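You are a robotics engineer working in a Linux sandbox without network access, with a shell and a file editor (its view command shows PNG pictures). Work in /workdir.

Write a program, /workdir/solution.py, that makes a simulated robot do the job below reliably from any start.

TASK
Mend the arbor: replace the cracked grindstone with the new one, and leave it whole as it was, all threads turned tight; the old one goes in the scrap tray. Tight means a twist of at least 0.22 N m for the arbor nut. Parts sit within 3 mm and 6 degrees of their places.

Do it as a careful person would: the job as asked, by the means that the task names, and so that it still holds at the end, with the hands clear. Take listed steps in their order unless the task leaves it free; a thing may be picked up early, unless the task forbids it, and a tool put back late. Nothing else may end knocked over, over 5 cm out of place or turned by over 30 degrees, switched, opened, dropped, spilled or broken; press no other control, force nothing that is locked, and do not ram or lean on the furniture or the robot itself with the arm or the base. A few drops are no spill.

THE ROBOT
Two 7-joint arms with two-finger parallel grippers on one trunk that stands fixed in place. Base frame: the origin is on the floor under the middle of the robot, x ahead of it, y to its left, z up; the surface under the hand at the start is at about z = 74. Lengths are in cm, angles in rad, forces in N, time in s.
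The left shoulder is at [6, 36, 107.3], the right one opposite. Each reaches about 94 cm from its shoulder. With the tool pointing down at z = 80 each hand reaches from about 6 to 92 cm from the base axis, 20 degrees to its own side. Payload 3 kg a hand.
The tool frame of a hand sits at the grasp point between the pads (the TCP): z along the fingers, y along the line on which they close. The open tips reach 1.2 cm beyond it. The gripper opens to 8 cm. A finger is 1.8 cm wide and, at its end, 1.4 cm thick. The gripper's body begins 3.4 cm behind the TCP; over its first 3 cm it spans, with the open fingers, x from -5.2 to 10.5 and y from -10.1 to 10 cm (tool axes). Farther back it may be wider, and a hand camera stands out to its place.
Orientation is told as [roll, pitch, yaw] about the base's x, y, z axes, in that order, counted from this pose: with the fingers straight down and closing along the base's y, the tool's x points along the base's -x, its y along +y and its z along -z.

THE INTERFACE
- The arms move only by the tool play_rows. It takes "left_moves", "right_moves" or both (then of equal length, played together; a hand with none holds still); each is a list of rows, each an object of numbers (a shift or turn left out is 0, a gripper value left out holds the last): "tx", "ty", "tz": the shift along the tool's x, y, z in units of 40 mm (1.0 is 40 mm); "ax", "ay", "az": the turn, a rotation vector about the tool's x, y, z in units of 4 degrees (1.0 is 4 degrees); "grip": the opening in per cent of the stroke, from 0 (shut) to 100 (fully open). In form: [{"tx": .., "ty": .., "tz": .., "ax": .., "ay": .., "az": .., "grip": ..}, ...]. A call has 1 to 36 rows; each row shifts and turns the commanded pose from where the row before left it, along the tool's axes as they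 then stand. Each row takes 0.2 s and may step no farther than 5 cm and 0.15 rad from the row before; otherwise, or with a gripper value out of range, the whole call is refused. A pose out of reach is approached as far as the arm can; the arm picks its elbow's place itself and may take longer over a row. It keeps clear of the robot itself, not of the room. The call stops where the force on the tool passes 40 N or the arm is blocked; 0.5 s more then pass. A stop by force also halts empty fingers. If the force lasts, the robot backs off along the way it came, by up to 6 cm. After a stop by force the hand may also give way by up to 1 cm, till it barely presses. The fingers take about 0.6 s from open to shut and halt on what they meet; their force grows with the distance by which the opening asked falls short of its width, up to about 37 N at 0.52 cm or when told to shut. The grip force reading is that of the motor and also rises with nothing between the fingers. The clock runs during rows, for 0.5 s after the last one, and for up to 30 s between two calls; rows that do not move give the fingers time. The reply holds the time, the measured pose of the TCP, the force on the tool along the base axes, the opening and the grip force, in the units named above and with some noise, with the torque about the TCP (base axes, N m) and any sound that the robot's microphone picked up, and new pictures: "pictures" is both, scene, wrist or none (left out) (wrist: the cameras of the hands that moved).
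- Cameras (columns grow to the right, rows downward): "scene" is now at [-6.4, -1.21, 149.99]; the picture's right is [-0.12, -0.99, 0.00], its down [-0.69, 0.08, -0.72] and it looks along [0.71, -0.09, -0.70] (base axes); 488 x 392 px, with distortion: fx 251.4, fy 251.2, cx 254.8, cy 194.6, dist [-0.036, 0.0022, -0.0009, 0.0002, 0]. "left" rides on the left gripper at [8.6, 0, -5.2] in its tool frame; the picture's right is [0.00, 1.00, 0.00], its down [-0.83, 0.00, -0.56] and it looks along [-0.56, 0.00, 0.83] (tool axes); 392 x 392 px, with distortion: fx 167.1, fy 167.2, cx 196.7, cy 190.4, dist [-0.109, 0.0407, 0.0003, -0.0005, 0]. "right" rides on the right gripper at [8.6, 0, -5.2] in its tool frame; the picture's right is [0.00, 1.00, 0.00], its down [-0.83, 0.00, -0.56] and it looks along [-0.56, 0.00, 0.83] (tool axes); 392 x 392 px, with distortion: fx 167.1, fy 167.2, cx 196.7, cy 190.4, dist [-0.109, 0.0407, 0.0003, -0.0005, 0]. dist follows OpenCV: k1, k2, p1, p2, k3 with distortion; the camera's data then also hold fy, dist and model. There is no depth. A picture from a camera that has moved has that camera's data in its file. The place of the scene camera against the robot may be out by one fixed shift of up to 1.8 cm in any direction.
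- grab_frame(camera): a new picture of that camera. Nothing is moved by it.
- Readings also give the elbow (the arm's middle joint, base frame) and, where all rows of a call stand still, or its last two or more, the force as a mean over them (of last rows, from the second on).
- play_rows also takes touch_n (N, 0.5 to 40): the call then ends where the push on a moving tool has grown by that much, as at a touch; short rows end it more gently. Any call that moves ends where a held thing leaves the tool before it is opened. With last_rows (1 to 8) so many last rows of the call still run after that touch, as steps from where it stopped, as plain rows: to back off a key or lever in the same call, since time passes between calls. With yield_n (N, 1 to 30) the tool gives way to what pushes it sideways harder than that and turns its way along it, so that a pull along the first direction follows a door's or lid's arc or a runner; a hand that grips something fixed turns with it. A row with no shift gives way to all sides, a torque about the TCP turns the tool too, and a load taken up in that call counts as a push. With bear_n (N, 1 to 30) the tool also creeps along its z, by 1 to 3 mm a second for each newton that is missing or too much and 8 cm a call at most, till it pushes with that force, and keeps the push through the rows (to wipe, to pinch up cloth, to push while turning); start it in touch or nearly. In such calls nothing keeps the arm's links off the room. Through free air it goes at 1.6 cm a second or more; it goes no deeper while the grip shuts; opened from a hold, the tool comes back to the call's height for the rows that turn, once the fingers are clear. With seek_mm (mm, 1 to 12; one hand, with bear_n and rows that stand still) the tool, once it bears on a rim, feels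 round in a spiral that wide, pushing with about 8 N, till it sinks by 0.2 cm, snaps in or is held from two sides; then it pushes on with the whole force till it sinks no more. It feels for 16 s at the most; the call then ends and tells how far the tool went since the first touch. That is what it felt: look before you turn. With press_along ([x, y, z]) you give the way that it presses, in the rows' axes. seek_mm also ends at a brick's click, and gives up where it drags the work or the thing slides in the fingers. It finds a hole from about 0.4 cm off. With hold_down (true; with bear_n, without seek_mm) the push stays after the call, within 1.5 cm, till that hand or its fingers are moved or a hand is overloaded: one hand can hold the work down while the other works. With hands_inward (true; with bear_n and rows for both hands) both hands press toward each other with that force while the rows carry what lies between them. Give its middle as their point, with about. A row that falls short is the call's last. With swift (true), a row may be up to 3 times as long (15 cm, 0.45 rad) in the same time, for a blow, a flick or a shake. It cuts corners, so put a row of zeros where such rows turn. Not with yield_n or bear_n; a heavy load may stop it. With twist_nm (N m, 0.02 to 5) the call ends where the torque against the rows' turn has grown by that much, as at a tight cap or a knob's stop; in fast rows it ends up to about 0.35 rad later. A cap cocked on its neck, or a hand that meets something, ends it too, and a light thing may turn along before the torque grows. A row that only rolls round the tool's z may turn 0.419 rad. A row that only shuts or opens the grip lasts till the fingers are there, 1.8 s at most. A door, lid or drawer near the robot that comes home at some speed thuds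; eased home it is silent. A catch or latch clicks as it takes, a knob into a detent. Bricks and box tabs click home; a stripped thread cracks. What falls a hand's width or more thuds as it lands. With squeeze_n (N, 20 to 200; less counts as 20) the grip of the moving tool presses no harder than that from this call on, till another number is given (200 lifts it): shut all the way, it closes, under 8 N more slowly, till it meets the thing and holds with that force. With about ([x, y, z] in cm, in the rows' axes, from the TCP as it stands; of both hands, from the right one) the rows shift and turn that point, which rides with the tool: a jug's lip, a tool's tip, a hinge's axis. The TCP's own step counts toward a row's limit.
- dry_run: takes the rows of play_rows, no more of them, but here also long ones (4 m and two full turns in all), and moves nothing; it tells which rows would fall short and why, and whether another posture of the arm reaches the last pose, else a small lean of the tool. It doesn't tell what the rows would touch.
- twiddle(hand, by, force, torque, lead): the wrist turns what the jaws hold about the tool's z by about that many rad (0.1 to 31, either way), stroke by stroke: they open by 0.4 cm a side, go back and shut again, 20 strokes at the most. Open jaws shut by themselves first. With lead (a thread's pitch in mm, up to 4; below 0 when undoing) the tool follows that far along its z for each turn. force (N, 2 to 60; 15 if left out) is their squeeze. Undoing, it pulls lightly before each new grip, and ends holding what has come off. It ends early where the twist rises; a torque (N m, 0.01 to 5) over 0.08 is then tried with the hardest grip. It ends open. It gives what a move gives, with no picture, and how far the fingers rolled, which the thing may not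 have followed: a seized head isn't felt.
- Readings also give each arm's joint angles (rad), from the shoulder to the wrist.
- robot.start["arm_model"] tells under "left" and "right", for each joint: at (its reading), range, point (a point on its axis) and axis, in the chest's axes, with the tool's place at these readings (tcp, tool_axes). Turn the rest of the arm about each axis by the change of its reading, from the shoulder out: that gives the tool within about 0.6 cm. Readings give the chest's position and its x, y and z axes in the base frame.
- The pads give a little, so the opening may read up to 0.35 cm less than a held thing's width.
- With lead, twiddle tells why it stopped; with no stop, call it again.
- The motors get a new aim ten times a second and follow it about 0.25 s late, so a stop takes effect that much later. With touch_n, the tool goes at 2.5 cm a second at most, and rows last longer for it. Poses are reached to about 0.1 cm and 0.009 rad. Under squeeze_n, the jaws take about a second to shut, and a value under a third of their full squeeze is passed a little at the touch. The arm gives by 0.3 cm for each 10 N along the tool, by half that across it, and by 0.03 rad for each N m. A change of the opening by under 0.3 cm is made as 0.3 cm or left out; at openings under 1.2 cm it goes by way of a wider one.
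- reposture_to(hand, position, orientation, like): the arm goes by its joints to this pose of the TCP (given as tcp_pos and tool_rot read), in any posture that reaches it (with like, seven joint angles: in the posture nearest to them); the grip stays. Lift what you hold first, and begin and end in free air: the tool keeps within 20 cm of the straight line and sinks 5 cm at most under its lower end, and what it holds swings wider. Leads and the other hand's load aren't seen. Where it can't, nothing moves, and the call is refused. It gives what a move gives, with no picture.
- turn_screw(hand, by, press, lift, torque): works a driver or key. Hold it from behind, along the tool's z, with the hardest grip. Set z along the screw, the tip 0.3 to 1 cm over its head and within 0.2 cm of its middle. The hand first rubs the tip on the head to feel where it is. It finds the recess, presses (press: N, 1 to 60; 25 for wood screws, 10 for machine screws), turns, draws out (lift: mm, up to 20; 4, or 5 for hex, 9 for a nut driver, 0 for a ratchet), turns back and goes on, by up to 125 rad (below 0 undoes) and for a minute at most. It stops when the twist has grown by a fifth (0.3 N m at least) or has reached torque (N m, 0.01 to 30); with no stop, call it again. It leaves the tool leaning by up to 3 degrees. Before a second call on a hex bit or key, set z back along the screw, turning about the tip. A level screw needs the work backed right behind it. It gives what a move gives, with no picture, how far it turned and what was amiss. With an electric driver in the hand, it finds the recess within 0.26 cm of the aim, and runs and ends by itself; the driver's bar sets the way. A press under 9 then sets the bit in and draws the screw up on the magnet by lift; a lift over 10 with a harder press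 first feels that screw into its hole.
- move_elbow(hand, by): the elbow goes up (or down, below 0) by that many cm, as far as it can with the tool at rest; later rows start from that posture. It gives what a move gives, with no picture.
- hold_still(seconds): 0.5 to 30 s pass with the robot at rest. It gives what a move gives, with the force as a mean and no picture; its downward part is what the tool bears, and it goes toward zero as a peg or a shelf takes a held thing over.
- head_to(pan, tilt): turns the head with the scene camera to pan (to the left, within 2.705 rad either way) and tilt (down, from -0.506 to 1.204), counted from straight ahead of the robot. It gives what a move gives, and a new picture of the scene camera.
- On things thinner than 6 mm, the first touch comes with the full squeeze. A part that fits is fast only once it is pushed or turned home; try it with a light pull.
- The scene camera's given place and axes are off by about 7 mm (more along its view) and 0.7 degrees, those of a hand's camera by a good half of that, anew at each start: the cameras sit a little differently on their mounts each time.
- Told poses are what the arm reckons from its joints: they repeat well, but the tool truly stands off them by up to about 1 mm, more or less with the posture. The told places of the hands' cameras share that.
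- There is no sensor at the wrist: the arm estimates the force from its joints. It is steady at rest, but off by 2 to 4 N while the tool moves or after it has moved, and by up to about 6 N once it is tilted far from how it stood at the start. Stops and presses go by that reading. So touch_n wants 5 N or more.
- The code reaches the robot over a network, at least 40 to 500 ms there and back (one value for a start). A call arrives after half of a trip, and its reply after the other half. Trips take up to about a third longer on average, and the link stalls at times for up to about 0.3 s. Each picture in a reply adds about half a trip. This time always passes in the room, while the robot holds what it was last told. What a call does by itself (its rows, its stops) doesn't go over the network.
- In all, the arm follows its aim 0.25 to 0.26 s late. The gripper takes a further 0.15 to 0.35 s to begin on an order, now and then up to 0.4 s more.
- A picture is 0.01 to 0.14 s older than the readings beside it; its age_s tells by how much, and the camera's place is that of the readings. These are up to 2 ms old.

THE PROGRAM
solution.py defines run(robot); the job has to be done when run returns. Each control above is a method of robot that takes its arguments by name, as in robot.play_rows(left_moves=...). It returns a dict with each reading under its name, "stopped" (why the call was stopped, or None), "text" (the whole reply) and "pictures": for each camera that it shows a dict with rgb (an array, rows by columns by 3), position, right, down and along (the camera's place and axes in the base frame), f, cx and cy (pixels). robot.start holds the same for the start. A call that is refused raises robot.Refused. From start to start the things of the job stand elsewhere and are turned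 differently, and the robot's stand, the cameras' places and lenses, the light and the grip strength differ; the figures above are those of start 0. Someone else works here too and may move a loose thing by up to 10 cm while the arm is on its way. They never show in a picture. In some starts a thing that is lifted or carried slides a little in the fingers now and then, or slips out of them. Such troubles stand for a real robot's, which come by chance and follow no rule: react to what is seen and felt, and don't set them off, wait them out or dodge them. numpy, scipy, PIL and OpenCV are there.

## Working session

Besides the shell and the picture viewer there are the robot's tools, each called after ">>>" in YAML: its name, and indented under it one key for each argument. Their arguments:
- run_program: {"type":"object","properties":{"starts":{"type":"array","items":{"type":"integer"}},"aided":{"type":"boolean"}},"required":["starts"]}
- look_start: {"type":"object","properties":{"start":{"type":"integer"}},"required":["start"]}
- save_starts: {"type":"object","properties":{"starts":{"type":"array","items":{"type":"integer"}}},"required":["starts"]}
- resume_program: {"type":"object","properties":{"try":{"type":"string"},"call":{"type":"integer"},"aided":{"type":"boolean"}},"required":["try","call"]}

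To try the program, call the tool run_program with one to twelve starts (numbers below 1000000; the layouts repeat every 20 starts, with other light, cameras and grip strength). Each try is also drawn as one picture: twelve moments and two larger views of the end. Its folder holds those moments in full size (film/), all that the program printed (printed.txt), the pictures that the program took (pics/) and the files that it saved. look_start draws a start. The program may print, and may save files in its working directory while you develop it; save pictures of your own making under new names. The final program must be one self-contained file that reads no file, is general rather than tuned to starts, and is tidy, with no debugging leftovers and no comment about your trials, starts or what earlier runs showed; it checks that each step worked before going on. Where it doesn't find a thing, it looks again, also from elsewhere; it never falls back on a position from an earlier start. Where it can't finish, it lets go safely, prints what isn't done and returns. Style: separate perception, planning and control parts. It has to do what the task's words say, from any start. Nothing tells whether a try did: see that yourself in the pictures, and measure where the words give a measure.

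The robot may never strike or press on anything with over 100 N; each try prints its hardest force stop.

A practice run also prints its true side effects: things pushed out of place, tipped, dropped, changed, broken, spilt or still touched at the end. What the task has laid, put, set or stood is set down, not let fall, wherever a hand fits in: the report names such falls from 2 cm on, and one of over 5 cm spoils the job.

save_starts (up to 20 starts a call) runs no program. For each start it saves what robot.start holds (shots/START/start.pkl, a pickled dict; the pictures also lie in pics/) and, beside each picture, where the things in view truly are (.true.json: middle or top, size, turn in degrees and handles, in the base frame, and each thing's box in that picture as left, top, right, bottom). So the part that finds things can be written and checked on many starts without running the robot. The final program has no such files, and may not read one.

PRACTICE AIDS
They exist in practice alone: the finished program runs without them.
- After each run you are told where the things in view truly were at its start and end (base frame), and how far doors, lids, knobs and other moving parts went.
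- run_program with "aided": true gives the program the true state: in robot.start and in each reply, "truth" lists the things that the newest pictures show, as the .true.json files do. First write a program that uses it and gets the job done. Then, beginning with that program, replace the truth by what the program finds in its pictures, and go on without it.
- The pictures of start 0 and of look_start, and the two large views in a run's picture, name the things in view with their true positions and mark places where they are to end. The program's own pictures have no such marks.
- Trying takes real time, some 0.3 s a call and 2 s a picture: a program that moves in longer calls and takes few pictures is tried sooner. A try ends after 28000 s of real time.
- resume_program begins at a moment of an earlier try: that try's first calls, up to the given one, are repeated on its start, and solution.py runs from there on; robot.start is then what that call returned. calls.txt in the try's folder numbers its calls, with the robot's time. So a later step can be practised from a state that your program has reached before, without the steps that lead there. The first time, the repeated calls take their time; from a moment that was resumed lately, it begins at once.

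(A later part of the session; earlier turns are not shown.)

>>> run_program:
  starts: [22,31,59,45,54,67]
  aided: true

```text
start 22: the program ran to its end; ended at 1124 s after 673 calls; force stops 0; side effects: arbor flange1 was dropped, not set down; arbor nut was dropped, not set down; picture: runs/057_start22/film.png
truly, at the start (base frame, cm): new grindstone middle [60.7, -36.8, 75.2], turned -76.0 degrees; steel flange middle [71.5, -16.0, 83.8], turned -90.0 degrees; spacer sleeve middle [71.5, -16.0, 85.0], turned -90.0 degrees; arbor nut middle [71.5, -16.0, 86.4], turned -90.0 degrees; cracked grindstone middle [71.5, -16.0, 82.1], turned -90.0 degrees; arbor tray top [60.0, -3.7, 74.4], turned -68.0 degrees
truly, at the end (base frame, cm): new grindstone middle [71.5, -16.0, 82.2], turned -161.0 degrees; steel flange middle [71.5, -15.9, 83.9], turned -108.0 degrees; spacer sleeve middle [71.5, -16.0, 85.0], turned -87.0 degrees; arbor nut middle [75.8, 21.3, 75.7], turned 75.0 degrees; cracked grindstone middle [57.7, -0.1, 75.6], turned -121.0 degrees; arbor tray top [57.5, -0.1, 74.4], turned -50.0 degrees; scrap tray middle [57.5, -0.1, 75.5], turned -50.0 degrees; dressing stick middle [79.6, 23.8, 74.8], turned -8.0 degrees; polish bar middle [64.0, 23.5, 74.8], turned 3.0 degrees; leaflet middle [92.3, -26.2, 87.3], turned -88.0 degrees; brown mailer right inner wall middle [64.7, 35.6, 74.1], turned to 0.0 degrees (shut 90.0, open 0.0)
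truly, parts that move: brown mailer right front ear turns from 90 (shut) to 0 (open) degrees: -0 at the start, -0 to -0 on the way, -0 at the end; brown mailer front wall turns from 90 (shut) to 0 (open) degrees: -0 at the start, -0 to -0 on the way, -0 at the end; brown mailer left front ear turns from 90 (shut) to 0 (open) degrees: -0 at the start, -0 to -0 on the way, -0 at the end; brown mailer right outer wall turns from 90 (shut) to 0 (open) degrees: -0 at the start, -0 to -0 on the way, -0 at the end; brown mailer right inner wall turns from 90 (shut) to 0 (open) degrees: 0 at the start, 0 to 0 on the way, 0 at the end; brown mailer right wall top turns from 90 (shut) to 0 (open) degrees: 0 at the start, 0 to 0 on the way, 0 at the end; brown mailer right back ear turns from 90 (shut) to 0 (open) degrees: 0 at the start, 0 to 0 on the way, 0 at the end; brown mailer right lid wing turns from 90 (shut) to 0 (open) degrees: 0 at the start, 0 to 0 on the way, 0 at the end
The arbor nut slipped from the fingers and is fetched again.
The spacer sleeve slipped from the fingers and is fetched again.
The steel flange slipped from the fingers and is fetched again.
The cracked grindstone slipped from the fingers and is fetched again.
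The new grindstone slipped from the fingers and is fetched again.
The steel flange slipped from the fingers and is fetched again.
The spacer sleeve slipped from the fingers and is fetched again.
The arbor nut slipped from the fingers and is fetched again.
Stopped: the arbor nut is not to be seen. Not done: put on the arbor nut and turn it tight; see that the cracked grindstone is still in the scrap tray; take the hands away.

start 31: the program ran to its end; ended at 1596 s after 858 calls; force stops 0; side effects: arbor flange1 was dropped, not set down; arbor nut was dropped, not set down; picture: runs/057_start31/film.png
truly, at the start (base frame, cm): new grindstone middle [44.1, -32.2, 75.2], turned 71.0 degrees; steel flange middle [46.5, -11.0, 83.8], turned -90.0 degrees; spacer sleeve middle [46.5, -11.0, 85.0], turned -90.0 degrees; arbor nut middle [46.5, -11.0, 86.4], turned -90.0 degrees; cracked grindstone middle [46.5, -11.0, 82.1], turned -90.0 degrees; arbor tray top [41.7, 10.4, 74.4], turned -60.0 degrees; leaflet middle [64.5, -8.2, 87.3], turned -93.0 degrees; scrap tray middle [41.7, 10.4, 75.5], turned -60.0 degrees; dressing stick middle [54.5, 28.5, 74.8], turned -4.0 degrees; polish bar middle [39.0, 28.5, 74.8], turned 3.0 degrees
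truly, at the end (base frame, cm): new grindstone middle [46.5, -10.9, 82.2], turned 97.0 degrees; steel flange middle [46.4, -11.0, 83.9], turned -95.0 degrees; spacer sleeve middle [40.3, -25.6, 75.1], turned -90.0 degrees; arbor nut middle [34.5, -1.0, 74.7], turned -69.0 degrees; cracked grindstone middle [41.0, 12.6, 75.6], turned 138.0 degrees; arbor tray top [41.0, 12.7, 74.4], turned -51.0 degrees; leaflet middle [64.9, -8.2, 87.3], turned -93.0 degrees; brown mailer right outer wall middle [39.7, 48.5, 74.1], turned to -0.0 degrees (shut 90.0, open 0.0); brown mailer middle [39.7, 62.0, 74.1], turned -90.0 degrees; brown mailer right back ear middle [49.1, 49.9, 74.1], turned to 0.0 degrees (shut 90.0, open 0.0); brown mailer back wall middle [49.3, 62.0, 74.1], turned to -0.0 degrees (shut 90.0, open 0.0); brown mailer right wall top middle [39.7, 44.5, 74.1], turned to 0.0 degrees (shut 90.0, open 0.0); brown mailer right front ear middle [30.3, 49.9, 74.1], turned to -0.0 degrees (shut 90.0, open 0.0); brown mailer front wall middle [30.2, 62.0, 74.1], turned to -0.0 degrees (shut 90.0, open 0.0); brown mailer right inner wall middle [39.7, 40.6, 74.1], turned to 0.0 degrees (shut 90.0, open 0.0); brown mailer right lid wing middle [58.7, 50.6, 74.1], turned to 0.0 degrees (shut 90.0, open 0.0)
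truly, parts that move: brown mailer right inner wall turns from 90 (shut) to 0 (open) degrees: 0 at the start, 0 to 0 on the way, 0 at the end; brown mailer right wall top turns from 90 (shut) to 0 (open) degrees: 0 at the start, 0 to 0 on the way, 0 at the end; brown mailer right back ear turns from 90 (shut) to 0 (open) degrees: 0 at the start, 0 to 0 on the way, 0 at the end; brown mailer right outer wall turns from 90 (shut) to 0 (open) degrees: -0 at the start, -0 to -0 on the way, -0 at the end; brown mailer right lid wing turns from 90 (shut) to 0 (open) degrees: 0 at the start, 0 to 0 on the way, 0 at the end; brown mailer right front ear turns from 90 (shut) to 0 (open) degrees: -0 at the start, -0 to -0 on the way, -0 at the end; brown mailer back wall turns from 90 (shut) to 0 (open) degrees: -0 at the start, -0 to -0 on the way, -0 at the end; brown mailer front wall turns from 90 (shut) to 0 (open) degrees: -0 at the start, -0 to -0 on the way, -0 at the end
The arbor nut slipped from the fingers and is fetched again.
The spacer sleeve slipped from the fingers and is fetched again.
The steel flange slipped from the fingers and is fetched again.
The cracked grindstone slipped from the fingers and is fetched again.
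The new grindstone slipped from the fingers and is fetched again.
The steel flange slipped from the fingers and is fetched again.
The spacer sleeve slipped from the fingers and is fetched again.
Stopped: the fingers get no hold of the spacer sleeve. Not done: put on the spacer sleeve; put on the arbor nut and turn it tight; see that the cracked grindstone is still in the scrap tray; take the hands away.

start 59: the program ran to its end; ended at 1752 s after 886 calls; force stops 0; side effects: arbor nut was dropped, not set down; arbor flange1 was dropped, not set down; picture: runs/057_start59/film.png
truly, at the start (base frame, cm): new grindstone middle [62.5, -23.4, 75.2], turned -42.0 degrees; steel flange middle [66.5, -11.0, 83.8], turned -90.0 degrees; arbor nut middle [66.5, -11.0, 86.4], turned -90.0 degrees; cracked grindstone middle [66.5, -11.0, 82.1], turned -90.0 degrees; arbor tray top [60.8, 3.8, 74.4], turned -58.0 degrees; scrap tray middle [60.8, 3.8, 75.5], turned -58.0 degrees; polish bar middle [59.0, 28.5, 74.8], turned 3.0 degrees
truly, at the end (base frame, cm): new grindstone middle [66.5, -11.0, 82.1], turned 24.0 degrees; steel flange middle [66.5, -11.0, 83.8], turned 15.0 degrees; spacer sleeve middle [66.5, -11.0, 85.0], turned -38.0 degrees; arbor nut middle [66.5, -11.0, 86.4], turned -17.0 degrees; cracked grindstone middle [59.2, 6.8, 75.6], turned 118.0 degrees; arbor tray top [58.6, 7.4, 74.4], turned -55.0 degrees; brown mailer right front ear middle [50.3, 49.9, 74.1], turned to -0.0 degrees (shut 90.0, open 0.0); brown mailer front wall middle [50.2, 62.0, 74.1], turned to -0.0 degrees (shut 90.0, open 0.0); brown mailer right outer wall middle [59.7, 48.5, 74.1], turned to -0.0 degrees (shut 90.0, open 0.0); brown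 mailer middle [59.7, 62.0, 74.1], turned -90.0 degrees; brown mailer right wall top middle [59.7, 44.5, 74.1], turned to 0.0 degrees (shut 90.0, open 0.0); brown mailer left front ear middle [50.3, 74.2, 74.1], turned to -0.0 degrees (shut 90.0, open 0.0); brown mailer right inner wall middle [59.7, 40.6, 74.1], turned to 0.0 degrees (shut 90.0, open 0.0); brown mailer left outer wall middle [59.7, 75.5, 74.1], turned to -0.0 degrees (shut 90.0, open 0.0)
truly, parts that move: brown mailer right inner wall turns from 90 (shut) to 0 (open) degrees: 0 at the start, 0 to 0 on the way, 0 at the end; brown mailer right wall top turns from 90 (shut) to 0 (open) degrees: 0 at the start, 0 to 0 on the way, 0 at the end; brown mailer right front ear turns from 90 (shut) to 0 (open) degrees: -0 at the start, -0 to -0 on the way, -0 at the end; brown mailer right outer wall turns from 90 (shut) to 0 (open) degrees: -0 at the start, -0 to -0 on the way, -0 at the end; brown mailer front wall turns from 90 (shut) to 0 (open) degrees: -0 at the start, -0 to -0 on the way, -0 at the end; brown mailer left front ear turns from 90 (shut) to 0 (open) degrees: -0 at the start, -0 to -0 on the way, -0 at the end; brown mailer left outer wall turns from 90 (shut) to 0 (open) degrees: -0 at the start, -0 to -0 on the way, -0 at the end
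The arbor nut slipped from the fingers and is fetched again.
The spacer sleeve slipped from the fingers and is fetched again.
The steel flange slipped from the fingers and is fetched again.
The cracked grindstone slipped from the fingers and is fetched again.
The new grindstone slipped from the fingers and is fetched again.
The steel flange slipped from the fingers and is fetched again.
The spacer sleeve slipped from the fingers and is fetched again.
The arbor nut slipped from the fingers and is fetched again.
The arbor is mended.

start 45: the program ran to its end; ended at 1783 s after 878 calls; force stops 0; side effects: arbor nut was dropped, not set down; arbor flange1 was dropped, not set down; picture: runs/057_start45/film.png
truly, at the start (base frame, cm): new grindstone middle [40.1, -40.2, 75.2], turned -126.0 degrees; steel flange middle [46.5, -11.0, 83.8], turned -90.0 degrees; spacer sleeve middle [46.5, -11.0, 85.0], turned -90.0 degrees; arbor nut middle [46.5, -11.0, 86.4], turned -90.0 degrees; cracked grindstone middle [46.5, -11.0, 82.1], turned -90.0 degrees; arbor tray top [42.3, 7.7, 74.4], turned -108.0 degrees; scrap tray middle [42.3, 7.7, 75.5], turned -108.0 degrees; leaflet middle [69.1, -22.0, 87.3], turned -100.0 degrees; dressing stick middle [54.5, 28.5, 74.8], turned -4.0 degrees
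truly, at the end (base frame, cm): 
truly, parts that move: brown mailer right inner wall turns from 90 (shut) to 0 (open) degrees: 0 at the start, 0 to 0 on the way, 0 at the end; brown mailer right wall top turns from 90 (shut) to 0 (open) degrees: 0 at the start, 0 to 0 on the way, 0 at the end; brown mailer right back ear turns from 90 (shut) to 0 (open) degrees: 0 at the start, 0 to 0 on the way, 0 at the end; brown mailer right outer wall turns from 90 (shut) to 0 (open) degrees: -0 at the start, -0 to -0 on the way, -0 at the end; brown mailer right lid wing turns from 90 (shut) to 0 (open) degrees: 0 at the start, 0 to 0 on the way, 0 at the end; brown mailer right front ear turns from 90 (shut) to 0 (open) degrees: -0 at the start, -0 to -0 on the way, -0 at the end; brown mailer back wall turns from 90 (shut) to 0 (open) degrees: -0 at the start, -0 to -0 on the way, -0 at the end; brown mailer front wall turns from 90 (shut) to 0 (open) degrees: -0 at the start, -0 to -0 on the way, -0 at the end
The arbor nut slipped from the fingers and is fetched again.
The spacer sleeve slipped from the fingers and is fetched again.
The steel flange slipped from the fingers and is fetched again.
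The cracked grindstone slipped from the fingers and is fetched again.
The new grindstone slipped from the fingers and is fetched again.
The steel flange slipped from the fingers and is fetched again.
The spacer sleeve slipped from the fingers and is fetched again.
Stopped: the spacer sleeve is not to be seen. Not done: put on the spacer sleeve; put on the arbor nut and turn it tight; see that the cracked grindstone is still in the scrap tray; take the hands away.

start 54: the program ran to its end; ended at 1633 s after 725 calls; force stops 1, the hardest at 40 N; side effects: arbor flange1 was dropped, not set down; arbor nut was dropped, not set down; picture: runs/057_start54/film.png
truly, at the start (base frame, cm): new grindstone middle [47.2, -13.4, 75.2], turned -152.0 degrees; steel flange middle [56.5, -16.0, 83.8], turned -90.0 degrees; spacer sleeve middle [56.5, -16.0, 85.0], turned -90.0 degrees; arbor nut middle [56.5, -16.0, 86.4], turned -90.0 degrees; cracked grindstone middle [56.5, -16.0, 82.1], turned -90.0 degrees; arbor tray top [47.3, 1.4, 74.4], turned -76.0 degrees; dressing stick middle [64.5, 23.5, 74.8], turned -4.0 degrees; polish bar middle [49.0, 23.5, 74.8], turned 3.0 degrees; scrap tray middle [47.3, 1.4, 75.5], turned -76.0 degrees; leaflet middle [83.7, -4.9, 87.3], turned -103.0 degrees; brown mailer right inner wall middle [49.8, 35.6, 74.1], turned to 0.0 degrees (shut 90.0, open 0.0); brown mailer right wall top middle [49.8, 39.5, 74.1], turned to 0.0 degrees (shut 90.0, open 0.0)
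truly, at the end (base frame, cm): new grindstone middle [56.5, -16.0, 82.1], turned 109.0 degrees; steel flange middle [56.5, -16.0, 83.8], turned 87.0 degrees; spacer sleeve middle [56.5, -15.9, 85.0], turned -98.0 degrees; arbor nut middle [56.5, -16.0, 86.4], turned -90.0 degrees; cracked grindstone middle [47.0, 1.9, 75.6], turned 176.0 degrees; arbor tray top [46.6, 2.3, 74.4], turned -79.0 degrees; brown mailer front wall middle [40.2, 57.0, 74.1], turned to -0.0 degrees (shut 90.0, open 0.0); brown mailer middle [49.8, 57.0, 74.1], turned -90.0 degrees; brown mailer right front ear middle [40.3, 44.9, 74.1], turned to -0.0 degrees (shut 90.0, open 0.0); brown mailer right outer wall middle [49.8, 43.5, 74.1], turned to -0.0 degrees (shut 90.0, open 0.0); brown mailer left front ear middle [40.3, 69.1, 74.1], turned to -0.0 degrees (shut 90.0, open 0.0); brown mailer right wall top middle [49.8, 39.5, 74.1], turned to 0.0 degrees (shut 90.0, open 0.0); brown mailer left outer wall middle [49.8, 70.5, 74.1], turned to -0.0 degrees (shut 90.0, open 0.0); brown mailer back wall middle [59.3, 57.0, 74.1], turned to -0.0 degrees (shut 90.0, open 0.0); brown mailer right back ear middle [59.2, 44.9, 74.1], turned to 0.0 degrees (shut 90.0, open 0.0); brown mailer right inner wall middle [49.8, 35.6, 74.1], turned to 0.0 degrees (shut 90.0, open 0.0)
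truly, parts that move: brown mailer right inner wall turns from 90 (shut) to 0 (open) degrees: 0 at the start, 0 to 0 on the way, 0 at the end; brown mailer right wall top turns from 90 (shut) to 0 (open) degrees: 0 at the start, 0 to 0 on the way, 0 at the end; brown mailer right outer wall turns from 90 (shut) to 0 (open) degrees: -0 at the start, -0 to -0 on the way, -0 at the end; brown mailer right back ear turns from 90 (shut) to 0 (open) degrees: 0 at the start, 0 to 0 on the way, 0 at the end; brown mailer right front ear turns from 90 (shut) to 0 (open) degrees: -0 at the start, -0 to -0 on the way, -0 at the end; brown mailer right lid wing turns from 90 (shut) to 0 (open) degrees: 0 at the start, 0 to 0 on the way, 0 at the end; brown mailer front wall turns from 90 (shut) to 0 (open) degrees: -0 at the start, -0 to -0 on the way, -0 at the end; brown mailer back wall turns from 90 (shut) to 0 (open) degrees: -0 at the start, -0 to -0 on the way, -0 at the end
The arbor nut slipped from the fingers and is fetched again.
The spacer sleeve slipped from the fingers and is fetched again.
The steel flange slipped from the fingers and is fetched again.
The cracked grindstone slipped from the fingers and is fetched again.
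The new grindstone slipped from the fingers and is fetched again.
The steel flange slipped from the fingers and is fetched again.
The spacer sleeve slipped from the fingers and is fetched again.
The arbor nut slipped from the fingers and is fetched again.
The arbor is mended.

start 67: the program ran to its end; ended at 1036 s after 588 calls; force stops 0; side effects: arbor worn was dropped, not set down; arbor nut was dropped, not set down; arbor flange1 was dropped, not set down; picture: runs/057_start67/film.png
truly, at the start (base frame, cm): new grindstone middle [63.1, -39.1, 75.2], turned -15.0 degrees; steel flange middle [66.5, -16.0, 83.8], turned -90.0 degrees; arbor nut middle [66.5, -16.0, 86.4], turned -90.0 degrees; cracked grindstone middle [66.5, -16.0, 82.1], turned -90.0 degrees; arbor tray top [55.8, -5.5, 74.4], turned -100.0 degrees; scrap tray middle [55.8, -5.5, 75.5], turned -100.0 degrees; polish bar middle [59.0, 23.5, 74.8], turned 3.0 degrees
truly, at the end (base frame, cm): 
truly, parts that move: brown mailer right inner wall turns from 90 (shut) to 0 (open) degrees: 0 at the start, 0 to 0 on the way, 0 at the end; brown mailer right front ear turns from 90 (shut) to 0 (open) degrees: -0 at the start, -0 to -0 on the way, -0 at the end; brown mailer right wall top turns from 90 (shut) to 0 (open) degrees: 0 at the start, 0 to 0 on the way, 0 at the end; brown mailer right outer wall turns from 90 (shut) to 0 (open) degrees: -0 at the start, -0 to -0 on the way, -0 at the end; brown mailer front wall turns from 90 (shut) to 0 (open) degrees: -0 at the start, -0 to -0 on the way, -0 at the end; brown mailer left front ear turns from 90 (shut) to 0 (open) degrees: -0 at the start, -0 to -0 on the way, -0 at the end; brown mailer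 left outer wall turns from 90 (shut) to 0 (open) degrees: -0 at the start, -0 to -0 on the way, -0 at the end; brown mailer left wall top turns from 90 (shut) to 0 (open) degrees: 0 at the start, 0 to 0 on the way, 0 at the end
The arbor nut slipped from the fingers and is fetched again.
The spacer sleeve slipped from the fingers and is fetched again.
The steel flange slipped from the fingers and is fetched again.
The steel flange slipped from the fingers and is fetched again.
The cracked grindstone slipped from the fingers and is fetched again.
Stopped: the cracked grindstone is not to be seen. Not done: lay the cracked grindstone in the scrap tray; put on the new grindstone; put on the steel flange; put on the spacer sleeve; put on the arbor nut and turn it tight; see that the cracked grindstone is still in the scrap tray; take the hands away.
```

```bash
cd /workdir; for s in 22 45 67; do echo "== $s"; awk '/## DROP/{buf=""} {buf=buf"\n"$0} END{print buf}' runs/057_start$s/notes.txt | grep -v "hover" | cut -c1-200 | head -50; done
```

```text
== 22

560 ## DROP arbor nut at [-0.51  0.64]
567    close_on arbor nut True gap 0.00 -> False
569    close_on arbor nut True gap 0.00 -> False
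571    lift_off arbor nut -> False
572    find_part arbor nut [ 71.57 -15.94  74.  ] 14 -> None
572 ## truth [([75.8, 21.3, 75.7], 90)]
572 > search_for right arbor nut
578    newcomers []
580    newcomers [[76.0, 21.5]]
600    de 1.28 [75.86 21.26  0.03  1.52 -0.28]
600    fit_pose arbor nut [76.   21.48 75.19] -> [[75.86 21.26 75.76],[ 0.96 -0.28  0.05]]
600 ## truth [([75.8, 21.3, 75.7], 90)] rel [ 4.32 37.26] None
600 > retrieve right arbor nut [75.86 21.26 75.76] [ 0.96 -0.28  0.05]
608 > carry left arbor nut fn
609    find_part arbor nut [41.97 54.97 74.  ] 14 -> None
609 ## truth [([75.8, 21.3, 75.7], 90)]
609 > search_for left arbor nut
623    newcomers [[75.5, 21.5]]
636    de 1.32 [77.49 22.69  1.48  0.99  1.3 ]
636    fit_pose arbor nut [75.5  21.48 75.19] -> None
643    newcomers [[75.5, 21.5]]
647    newcomers [[75.5, 21.0]]
651    newcomers [[75.5, 21.0], [90.5, -50.0]]
672    de 0.00 [ 90.98 -50.29   1.39   0.38   2.23]
672    fit_pose arbor nut [ 90.5  -50.02  75.19] -> None
672 !! Trouble the arbor nut is not to be seen in search_for [('right', array([ 50.02, -34.02, 109.98]), 5.23, None), ('left', array([75.54,  1.85, 91.14]), 8.0, None)]
673 strokes
673 END twist grasp []
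673 END 1123.7 elbow [-36.71] cpu 28.049961837
== 45

655 ## DROP spacer sleeve at [-1.98 -3.33]
661    lower 85.70 -> -0.01
662    close_on spacer sleeve True gap 0.96 -> False
664    lift_off spacer sleeve -> False
665    find_part spacer sleeve [ 46.45 -11.03  74.  ] 14 -> None
665 ## truth []
665 > search_for right spacer sleeve
670    newcomers [[44.5, -14.1], [44.0, 10.4], [44.5, 6.9]]
681    de 1.27 [ 44.56 -14.43   1.09   0.07  -2.71]
681    fit_pose spacer sleeve [ 44.47 -14.07  74.77] -> None
684    newcomers [[44.5, -14.1], [44.0, 10.4], [43.5, 6.4]]
686    newcomers [[41.0, 8.4], [44.5, -14.1], [44.5, 8.9], [23.0, 17.9], [22.5, -4.1], [53.0, -16.6], [22.5, -7.6], [48.0, -18.6], [70.5, -47.6]]
699    de 0.68 [21.51 15.94  0.1   1.3   0.02]
699    fit_pose spacer sleeve [22.97 17.93 74.77] -> None
710    de 0.71 [21.14 -2.41  1.05  1.28 -0.01]
710    fit_pose spacer sleeve [22.47 -4.07 74.77] -> None
721    de 0.27 [ 50.98 -14.96   0.94   1.4   -0.03]
721    fit_pose spacer sleeve [ 52.97 -16.57  74.77] -> None
734    de 0.72 [21.09 -7.69  1.24  1.28 -0.01]
734    fit_pose spacer sleeve [22.47 -7.57 74.77] -> None
745    de 0.54 [ 45.98 -16.57   0.09   1.48   1.54]
745    fit_pose spacer sleeve [ 47.97 -18.57  74.77] -> None
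750    newcomers [[41.0, 8.4], [44.5, -14.1], [44.5, 8.4], [23.0, 17.9], [54.0, -11.1], [22.0, -5.6], [52.5, -16.6], [54.5, -54.1], [48.0, -18.6], [70.5, -47.6]]
763    de 0.32 [ 52.   -12.77   1.6    1.07  -0.62]
763    fit_pose spacer sleeve [ 53.97 -11.07  74.77] -> None
778    de 0.70 [21.36 -3.75  0.21  1.26  0.02]
778    fit_pose spacer sleeve [21.97 -5.57 74.77] -> None
791    newcomers [[44.5, -14.1], [41.0, 8.4], [44.5, 8.4], [23.0, 17.9], [53.5, -10.6], [22.0, -5.6], [52.5, -16.6], [54.5, -54.1], [45.5, -9.1], [37.0, -54.1], [48.0, -18.6], [66.5, -48.6], [70.5, -4
802    de 0.85 [ 46.16 -10.91   2.12   1.1   -0.73]
802    fit_pose spacer sleeve [45.47 -9.07 74.77] -> None
809    de 1.04 [ 35.19 -53.38   2.59   0.78  -1.56]
809    fit_pose spacer sleeve [ 36.97 -54.07  74.77] -> None
814    newcomers [[44.5, 7.4], [44.5, -14.1], [41.0, 8.4], [23.0, 17.9], [53.5, -10.6], [22.0, -5.6], [52.5, -16.6], [54.5, -54.1], [70.0, 2.9], [45.5, -9.1], [66.0, -48.1], [43.0, -54.1], [70.5, -51.
829    de 0.58 [68.62  0.96  1.04  1.14 -1.69]
829    fit_pose spacer sleeve [69.97  2.93 74.77] -> None
837    de 1.00 [ 42.81 -54.01   2.     0.78  -1.57]
837    fit_pose spacer sleeve [ 42.97 -54.07  74.77] -> None
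843    newcomers [[44.5, 7.4], [44.5, -14.1], [41.5, 8.4], [63.0, -48.6], [23.0, 17.9], [53.5, -10.6], [45.0, -10.6], [22.0, -5.6], [52.5, -16.6], [54.5, -54.1], [70.0, 2.9], [56.0, 27.4], [43.0, -54.
854    de 0.82 [ 46.26 -10.45   2.17   1.13  -0.7 ]
854    fit_pose spacer sleeve [ 44.97 -10.57  74.77] -> None
877    de 1.07 [55.42 26.7   0.01  1.09  1.39]
877    fit_pose spacer sleeve [55.97 27.43 74.77] -> None
877 !! Trouble the spacer sleeve is not to be seen in search_for [('right', array([61.99, 16.46, 91.1 ]), 3.97, None), ('left', array([ 41.99,  55.02, 109.98]), 8.0, None)]
878 strokes
878 END twist grasp []
878 END 1782.5 elbow [-39.32] cpu 90.740232289
== 67

370 ## DROP cracked grindstone at [-5.77  5.84]
373    find_part cracked grindstone [ 60.69 -10.27  74.4 ] 14 -> None
373 ## truth []
373 > search_for right cracked grindstone
379    newcomers [[65.0, 7.5], [63.0, -10.0], [54.5, -40.0]]
390    de 1.08 [ 61.95 -10.51   0.16   1.3   -0.2 ]
390    fit_pose cracked grindstone [ 62.96 -10.01  75.96] -> None
393    newcomers [[64.5, 8.5], [62.5, -10.5], [54.5, -40.0]]
395    newcomers [[64.5, 8.5], [63.0, -10.5], [67.5, -20.0], [54.5, -40.0], [43.0, 10.0], [85.5, -46.0], [89.0, -48.5], [43.0, 2.0]]
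407    de 0.45 [ 67.62 -18.32   0.3    1.16  -0.02]
407    fit_pose cracked grindstone [ 67.46 -20.01  75.96] -> None
420    de 0.54 [42.93  8.08  0.08  1.31  0.01]
420    fit_pose cracked grindstone [42.96  9.99 75.96] -> None
443    de 0.12 [ 86.06 -44.27   2.37   1.19  -2.48]
443    fit_pose cracked grindstone [ 85.46 -46.01  75.96] -> None
450    de 0.18 [ 90.74 -50.2    2.46   1.     0.03]
450    fit_pose cracked grindstone [ 88.96 -48.51  75.96] -> None
465    de 0.54 [42.95  1.13  0.04  1.31 -0.  ]
465    fit_pose cracked grindstone [42.96  1.99 75.96] -> None
468    newcomers [[64.5, 8.5], [63.0, -10.5], [67.5, -20.0], [54.5, -40.0], [43.0, 10.0], [85.5, -46.0], [89.0, -48.5], [43.0, -39.0], [43.0, 2.0]]
482    de 0.43 [ 40.96 -37.02   0.     1.45   0.01]
482    fit_pose cracked grindstone [ 42.96 -39.01  75.96] -> None
485    newcomers [[64.5, 8.5], [63.0, -10.5], [67.5, -20.0], [54.5, -40.0], [43.0, 10.0], [85.5, -46.0], [89.0, -48.5], [53.0, -59.5], [48.5, -58.5], [43.0, -39.0], [43.0, 2.0]]
492    de 1.22 [ 53.59 -58.61   0.15   0.77  -1.55]
492    fit_pose cracked grindstone [ 52.96 -59.51  75.96] -> None
497    de 1.20 [ 48.3  -57.55   1.23   0.75  -1.56]
497    fit_pose cracked grindstone [ 48.46 -58.51  75.96] -> None
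503    newcomers [[64.5, 8.0], [62.5, -10.5], [66.0, -13.5], [67.5, -20.0], [54.5, -40.0], [43.0, 10.0], [85.5, -46.0], [89.0, -48.5], [88.0, 11.5], [53.0, -59.5], [65.0, -57.5], [48.5, -58.5], [77.0,
515    de 0.60 [ 67.6  -15.49   2.6    1.07  -0.84]
515    fit_pose cracked grindstone [ 65.96 -13.51  75.96] -> None
526    de 0.54 [89.96 13.48  2.53  1.53 -1.04]
526    fit_pose cracked grindstone [87.96 11.49 75.96] -> None
534    de 1.12 [ 65.42 -57.69   1.11   0.74  -1.57]
534    fit_pose cracked grindstone [ 64.96 -57.51  75.96] -> None
540    de 1.19 [ 76.39 -58.1    0.77   0.73  -1.52]
540    fit_pose cracked grindstone [ 76.96 -58.01  75.96] -> None
550    de 0.59 [ 85.04 -39.68   0.     1.53   1.65]
550    fit_pose cracked grindstone [ 83.96 -41.01  75.96] -> None
565    de 0.68 [93.72 17.99  0.05  1.48  2.03]
565    fit_pose cracked grindstone [93.96 17.99 75.96] -> None
568    newcomers [[64.5, 7.5], [62.5, -10.5], [66.0, -13.5], [67.5, -20.0], [54.5, -40.0], [85.5, -45.0], [43.0, 10.0], [89.5, -48.0], [95.0, 9.0], [88.0, 11.5], [53.0, -59.5], [65.0, -57.5], [90.5, -
579    de 0.63 [95.91  7.05  0.01  1.52  1.71]
579    fit_pose cracked grindstone [94.96  8.99 75.96] -> None
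588    de 0.90 [ 89.45 -58.     0.1    0.81  -1.64]
588    fit_pose cracked grindstone [ 90.46 -58.01  75.96] -> None
588 !! Trouble the cracked grindstone is not to be seen in search_for [('right', array([ 82.85, -45.98,  91.29]), 7.34, None), ('left', array([ 42.01,  54.97, 110.05]), 7.99, None)]
588 strokes
588 END twist grasp []
588 END 1035.8 elbow [-43.1] cpu 88.123202691
```

```bash
cd /workdir && awk '/## DROP/{buf=""} {buf=buf"\n"$0} END{print buf}' runs/057_start31/notes.txt | grep -v "hover" | cut -c1-200 | head -90; grep -n "STOP" runs/057_start54/notes.txt | cut -c1-200
```

```text
662 ## DROP spacer sleeve at [-1.56 -1.81]
668    lower 85.70 -> 0.09
669    close_on spacer sleeve True gap 0.96 -> False
671    lift_off spacer sleeve -> False
672    find_part spacer sleeve [ 46.52 -10.95  74.  ] 14 -> None
672 ## truth [([35.0, -21.7, 75.1], 90)]
672 > search_for right spacer sleeve
678    newcomers [[35.1, -22.0], [42.1, 10.5], [44.6, 7.0]]
689    de 1.51 [ 35.14 -21.67   0.     1.52   0.21]
689    fit_pose spacer sleeve [ 35.08 -22.    74.77] -> [[ 35.14 -21.67  75.14],[0.98 0.2  0.05]]
689 ## truth [([35.0, -21.7, 75.1], 90)] rel [-11.35 -10.65] Stance[ 35.14 -21.67  75.44] yaw 0.1 lean 0.00 open 3.6 room 6.8
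689 > retrieve right spacer sleeve [ 35.14 -21.67  75.14] [0.98 0.2  0.05]
695    lower 75.44 -> 0.00
701    close_on spacer sleeve False gap 2.10 -> True
705    is_bare [ 40.58 -25.5   74.  ] 2.10 -> True
709    lower 76.10 -> -0.54
717    lower 80.40 -> 0.11
718    find_part spacer sleeve [ 40.58 -25.5   74.  ] 1.50 -> None
718    take_level right spacer sleeve [ 40.58 -25.5   74.  ] Stance[ 40.58 -25.5   75.4 ] yaw 0.0 lean 0.00 open 4.0 room 3.1 -> False
720    find_part spacer sleeve [ 40.6  -25.43  74.  ] 14 -> None
730    de 1.33 [ 40.2  -25.84   0.01   0.27  -2.72]
730    fit_pose spacer sleeve [ 40.58 -25.5   74.  ] -> [[ 40.2  -25.84  74.98],[-0.24 -0.11  0.96]]
730 ## truth [([40.0, -25.8, 75.1], 90)] rel [ -6.29 -14.82] Stance[ 40.2  -25.84  75.41] yaw 0.0 lean 0.00 open 3.6 room 3.6
730 > retrieve right spacer sleeve [ 40.2  -25.84  74.98] [-0.24 -0.11  0.96]
734    lower 75.41 -> 0.09
740    close_on spacer sleeve False gap 2.10 -> True
743    is_bare [ 40.58 -25.5   74.  ] 2.10 -> True
745    lower 76.10 -> -0.59
751    lower 80.40 -> -0.08
752    find_part spacer sleeve [ 40.58 -25.5   74.  ] 1.50 -> None
752    take_level right spacer sleeve [ 40.58 -25.5   74.  ] Stance[ 40.58 -25.5   75.4 ] yaw 0.0 lean 0.00 open 4.0 room 3.1 -> False
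754    find_part spacer sleeve [ 40.5  -25.48  74.  ] 14 -> None
766    de 1.35 [ 40.5  -25.52   0.06   0.29   2.91]
766    fit_pose spacer sleeve [ 40.58 -25.5   74.  ] -> [[ 40.5  -25.52  75.04],[-0.28  0.07  0.96]]
766 ## truth [([40.3, -25.5, 75.1], 90)] rel [ -5.99 -14.5 ] Stance[ 40.5  -25.52  75.46] yaw 0.0 lean 0.00 open 3.6 room 3.2
766 > retrieve right spacer sleeve [ 40.5  -25.52  75.04] [-0.28  0.07  0.96]
770    lower 75.46 -> -0.11
776    close_on spacer sleeve False gap 2.10 -> True
779    is_bare [ 40.58 -25.5   74.  ] 2.10 -> True
781    lower 76.10 -> -0.66
787    lower 80.40 -> -0.06
788    find_part spacer sleeve [ 40.58 -25.5   74.  ] 1.50 -> None
788    take_level right spacer sleeve [ 40.58 -25.5   74.  ] Stance[ 40.58 -25.5   75.4 ] yaw 0.0 lean 0.00 open 4.0 room 3.1 -> False
790    find_part spacer sleeve [ 40.52 -25.58  74.  ] 14 -> None
800    de 1.36 [ 40.62 -25.54   0.01   0.3   -2.77]
800    fit_pose spacer sleeve [ 40.58 -25.5   74.  ] -> [[ 40.62 -25.54  75.  ],[-0.27 -0.11  0.96]]
800 ## truth [([40.4, -25.5, 75.1], 90)] rel [ -5.87 -14.52] Stance[ 40.62 -25.54  75.41] yaw 0.0 lean 0.00 open 3.6 room 3.1
800 > retrieve right spacer sleeve [ 40.62 -25.54  75.  ] [-0.27 -0.11  0.96]
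804    lower 75.41 -> -0.10
810    close_on spacer sleeve False gap 2.10 -> True
813    is_bare [ 40.58 -25.5   74.  ] 2.10 -> True
815    lower 76.10 -> -0.80
821    lower 80.40 -> 0.00
822    find_part spacer sleeve [ 40.58 -25.5   74.  ] 1.50 -> None
822    take_level right spacer sleeve [ 40.58 -25.5   74.  ] Stance[ 40.58 -25.5   75.4 ] yaw 0.0 lean 0.00 open 4.0 room 3.1 -> False
824    find_part spacer sleeve [ 40.52 -25.54  74.  ] 14 -> None
834    de 1.35 [ 40.59 -25.53   0.01   0.28  -2.75]
834    fit_pose spacer sleeve [ 40.58 -25.5   74.  ] -> [[ 40.59 -25.53  74.98],[-0.26 -0.1   0.96]]
834 ## truth [([40.4, -25.5, 75.1], 90)] rel [ -5.9  -14.51] Stance[ 40.59 -25.53  75.41] yaw 0.0 lean 0.00 open 3.6 room 3.1
834 > retrieve right spacer sleeve [ 40.59 -25.53  74.98] [-0.26 -0.1   0.96]
838    lower 75.41 -> -0.07
844    close_on spacer sleeve False gap 2.10 -> True
847    is_bare [ 40.58 -25.5   74.  ] 2.10 -> True
849    lower 76.10 -> -0.76
855    lower 80.40 -> -0.08
856    find_part spacer sleeve [ 40.58 -25.5   74.  ] 1.50 -> None
856    take_level right spacer sleeve [ 40.58 -25.5   74.  ] Stance[ 40.58 -25.5   75.4 ] yaw 0.0 lean 0.00 open 4.0 room 3.1 -> False
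856 !! Trouble the fingers get no hold of the spacer sleeve in carry [('right', array([ 40.58, -25.47,  80.33]), 3.98, None), ('left', array([ 41.97,  54.99, 110.04]), 8.0, None)]
858 strokes
858 END twist grasp []
858 END 1595.7 elbow [-37.91] cpu 57.646914126
186:576    STOP stopped in row 7 (right hand): the force on the tool passed its limit at 40 N (the reading [56.5, -15.99, 88.14]
187:578    STOP stopped in row 3 (right hand): it sank and bears again, or is held from two sides; the com [56.52, -16.02, 87.99]
```

```bash
cd /workdir && grep -n "^def \|^class " src/b_percept.py && sed -n '/^def find_newcomers/,$p' src/b_percept.py; ls dev
```

```text
7:class View:
90:def grid(middle, half_widths, spacing):
96:def outline_match(view, part, places, normals=UP):
108:def silhouette_match(view, part, middles, axes):
122:def colour_match(view, part, places):
135:def fit_outline(view, part, guess, half_widths):
146:def peaks(scores, places, least, count):
153:def find_part(views, part, near, radius):
166:def find_newcomers(views, earlier_views, part, places, possible):
179:def fit_pose(views, part, guess):
203:def is_bare(view, place, radius):
208:def find_arbor(views):
222:class Tray:
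234:def find_tray(views, near, radius, tolerance=1.0):
254:def calibrate(views, part, guess):
278:def felt_centre(*poses):
def find_newcomers(views, earlier_views, part, places, possible):
    """Those of the possible places where two views show a blob of the part's colour and size that is new."""
    places = places + (0, 0, 0.7 * part.radius)

    def blobs(view):
        core, middle, surround = (view.share(part.colour, places, ring, 8, view.axes[:, 2])
                                  for ring in (0.3 * part.size, 0.65 * part.size, part.size + 0.5))
        return ndimage.maximum_filter(np.maximum((core + middle) / 2 - surround, 0) * view.clear_of_hand(places), 3)

    now, before = (np.sort([blobs(view) for view in some], axis=0)[-2] for some in (views, earlier_views))
    return peaks((now - ndimage.maximum_filter(before, 3)) * possible, places, 0.25, 16)


def fit_pose(views, part, guess):
    """Middle and axis of the part, lying any way up near the guess, or None if the views don't show it there."""
    def pose(unknowns):
        x, y, lift, tilt, azimuth = unknowns
        middles = np.stack([x, y, BENCH_Z + lift + part.half_depth(tilt)], axis=-1)
        return middles, np.stack([np.sin(tilt) * np.cos(azimuth), np.sin(tilt) * np.sin(azimuth), np.cos(tilt)], -1)

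    def mismatch(unknowns):
        middles, axes = pose(unknowns)
        matches = []
        for view in views:
            normals = axes * np.sign(np.sum((view.position - middles) * axes, axis=-1, keepdims=True))
            matches.append(silhouette_match(view, part, middles, axes)
                           + outline_match(view, part, middles - normals * part.height / 2, normals))
        return -np.sort(matches, axis=0)[len(views) // 3:].mean(axis=0)

    bounds = [(guess[0] - 2, guess[0] + 2), (guess[1] - 2, guess[1] + 2), (0, 2.6), (0, np.pi / 2), (-np.pi, np.pi)]
    fit = optimize.differential_evolution(mismatch, bounds, strategy='randtobest1bin', popsize=50, maxiter=50,
                                          tol=0.002, polish=False, vectorized=True, updating='deferred', seed=0)
    middle, axis = pose(fit.x)
    free_standing = np.median([view.share('ground', middle, part.size + 0.4, 24, view.axes[:, 2]) for view in views])
    return (middle, axis) if free_standing - fit.fun > 1.78 else None


def is_bare(view, place, radius):
    """Whether the view shows nothing but bench round that place."""
    return np.mean([view.share('bench', place, ring) for ring in np.linspace(0.3, radius, 5)]) > 0.9


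def find_arbor(views):
    """Where a brass nut stands over a blue plate with bare bench round it, or None."""
    places = grid((60, 0, BENCH_Z), (45, 60, 0), 0.5)[:, :, 0]
    best, best_score = None, 0.25
    for view in views:
        nut = view.share('brass', places + (0, 0, NUT.seat + 1.0 - BENCH_Z), 1.1, 8)
        plate = view.share('blue', places + (0, 0, 1.0), 3.0, 16)
        scores = ndimage.uniform_filter(nut * plate * view.share('bench', places, PLATE_REACH + 0.5, 16), 3)
        if scores.max() > best_score:
            best, best_score = places.reshape(-1, 3)[np.argmax(scores), :2], scores.max()
    return best


@dataclass
class Tray:
    centre: np.ndarray
    size: np.ndarray
    yaw: float

    def rim_distance(self, x, y):
        """Distance of places from the tray's outer wall, below zero inside."""
        dx, dy, cos, sin = x - self.centre[0], y - self.centre[1], np.cos(self.yaw), np.sin(self.yaw)
        return np.maximum(np.abs(dx * cos + dy * sin) - self.size[0] / 2,
                          np.abs(dy * cos - dx * sin) - self.size[1] / 2)


def find_tray(views, near, radius, tolerance=1.0):
    """The red tray, from the view that shows its footprint most nearly whole, or None."""
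    places = grid(at(near, BENCH_Z + 0.1), (radius, radius, 0), 0.2)[:, :, 0]
    best, least_error = None, tolerance
    for view in views:
        outlines, _ = cv2.findContours(view.colours['red'].astype(np.uint8), cv2.RETR_EXTERNAL, cv2.CHAIN_APPROX_NONE)
        for outline in outlines:
            if cv2.contourArea(outline) < 300:
                continue
            hull = cv2.fillConvexPoly(np.zeros_like(view.light), cv2.convexHull(outline), 1.0)
            inside = np.all([view.read(hull, view.project(places + (0, 0, z))) > 0.5
                             for z in (0, TRAY_HEIGHT - 0.2)], axis=0)
            if inside.any():
                centre, size, angle = cv2.minAreaRect(places[inside][:, :2].astype(np.float32))
                error = np.abs(np.sort(size) - np.sort(TRAY_SIZE)).max()
                if error < least_error:
                    best, least_error = Tray(np.array(centre), np.array(size), np.radians(angle)), error
    return best


def calibrate(views, part, guess):
    """How a hand's camera really sits and where the part is, from views at several yaws; None if they disagree."""
    mount, place = np.zeros(6), np.array(guess, float)
    middle = np.array([0, 0, part.height / 2])

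    def misfit(unknowns, pixels):
        errors = []
        for view, pixel in zip(views, pixels):
            view.remount(unknowns[:6])
            errors.extend(view.project(at(unknowns[6:], place[2]) + middle) - pixel)
        return np.concatenate([errors, unknowns[:3] / 0.8, unknowns[3:6] / 0.016])

    for half_width in (1.6, 0.5, 0.2):
        sightings = [fit_outline(view, part, place, (half_width, half_width, 0)) for view in views]
        pixels = [view.project(seen + middle) for view, (seen, _) in zip(views, sightings)]
        fit = optimize.least_squares(misfit, [*mount, *place[:2]], args=(pixels,), loss='soft_l1', f_scale=0.5,
                                     x_scale='jac')
        mount, place = fit.x[:6], at(fit.x[6:], place[2])
        errors = np.abs(misfit(fit.x, pixels)[:-6])
    if np.median([match for _, match in sightings]) < part.least_outline or errors.mean() > 0.8:
        return None
    return mount, place


def felt_centre(*poses):
    """The middle of a fixed round thing, from two poses (position, axes) of a hand that grips it."""
    normals = np.array([axes[:2, 1] for _, axes in poses])
    return np.linalg.solve(normals, [normal @ position[:2] for normal, (position, _) in zip(normals, poses)])
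chroma.py
crops.py
data.py
drop.py
ds.py
ds2.py
ds3.py
e1.py
e10.py
e2.py
e3.py
e4.py
e5.py
e6.py
e7.py
e8.py
e9.py
far.py
final_26db.py
final_3b0d.py
g114.py
geo.py
inject.py
kin.py
last.sh
lib0.py
lib1.py
lib2.py
maps.py
mont.py
p1.py
p2.py
p3.py
p4.py
p5.py
p6.py
pose.py
r114.py
show.py
sill.py
spots.py
stub.py
sum.sh
t1.py
t2.py
t3.py
t_block.py
t_close.py
tf.py
ti.py
trace.py
tw.py
tw2.py
twist.py
twist2.py
wall.py
```

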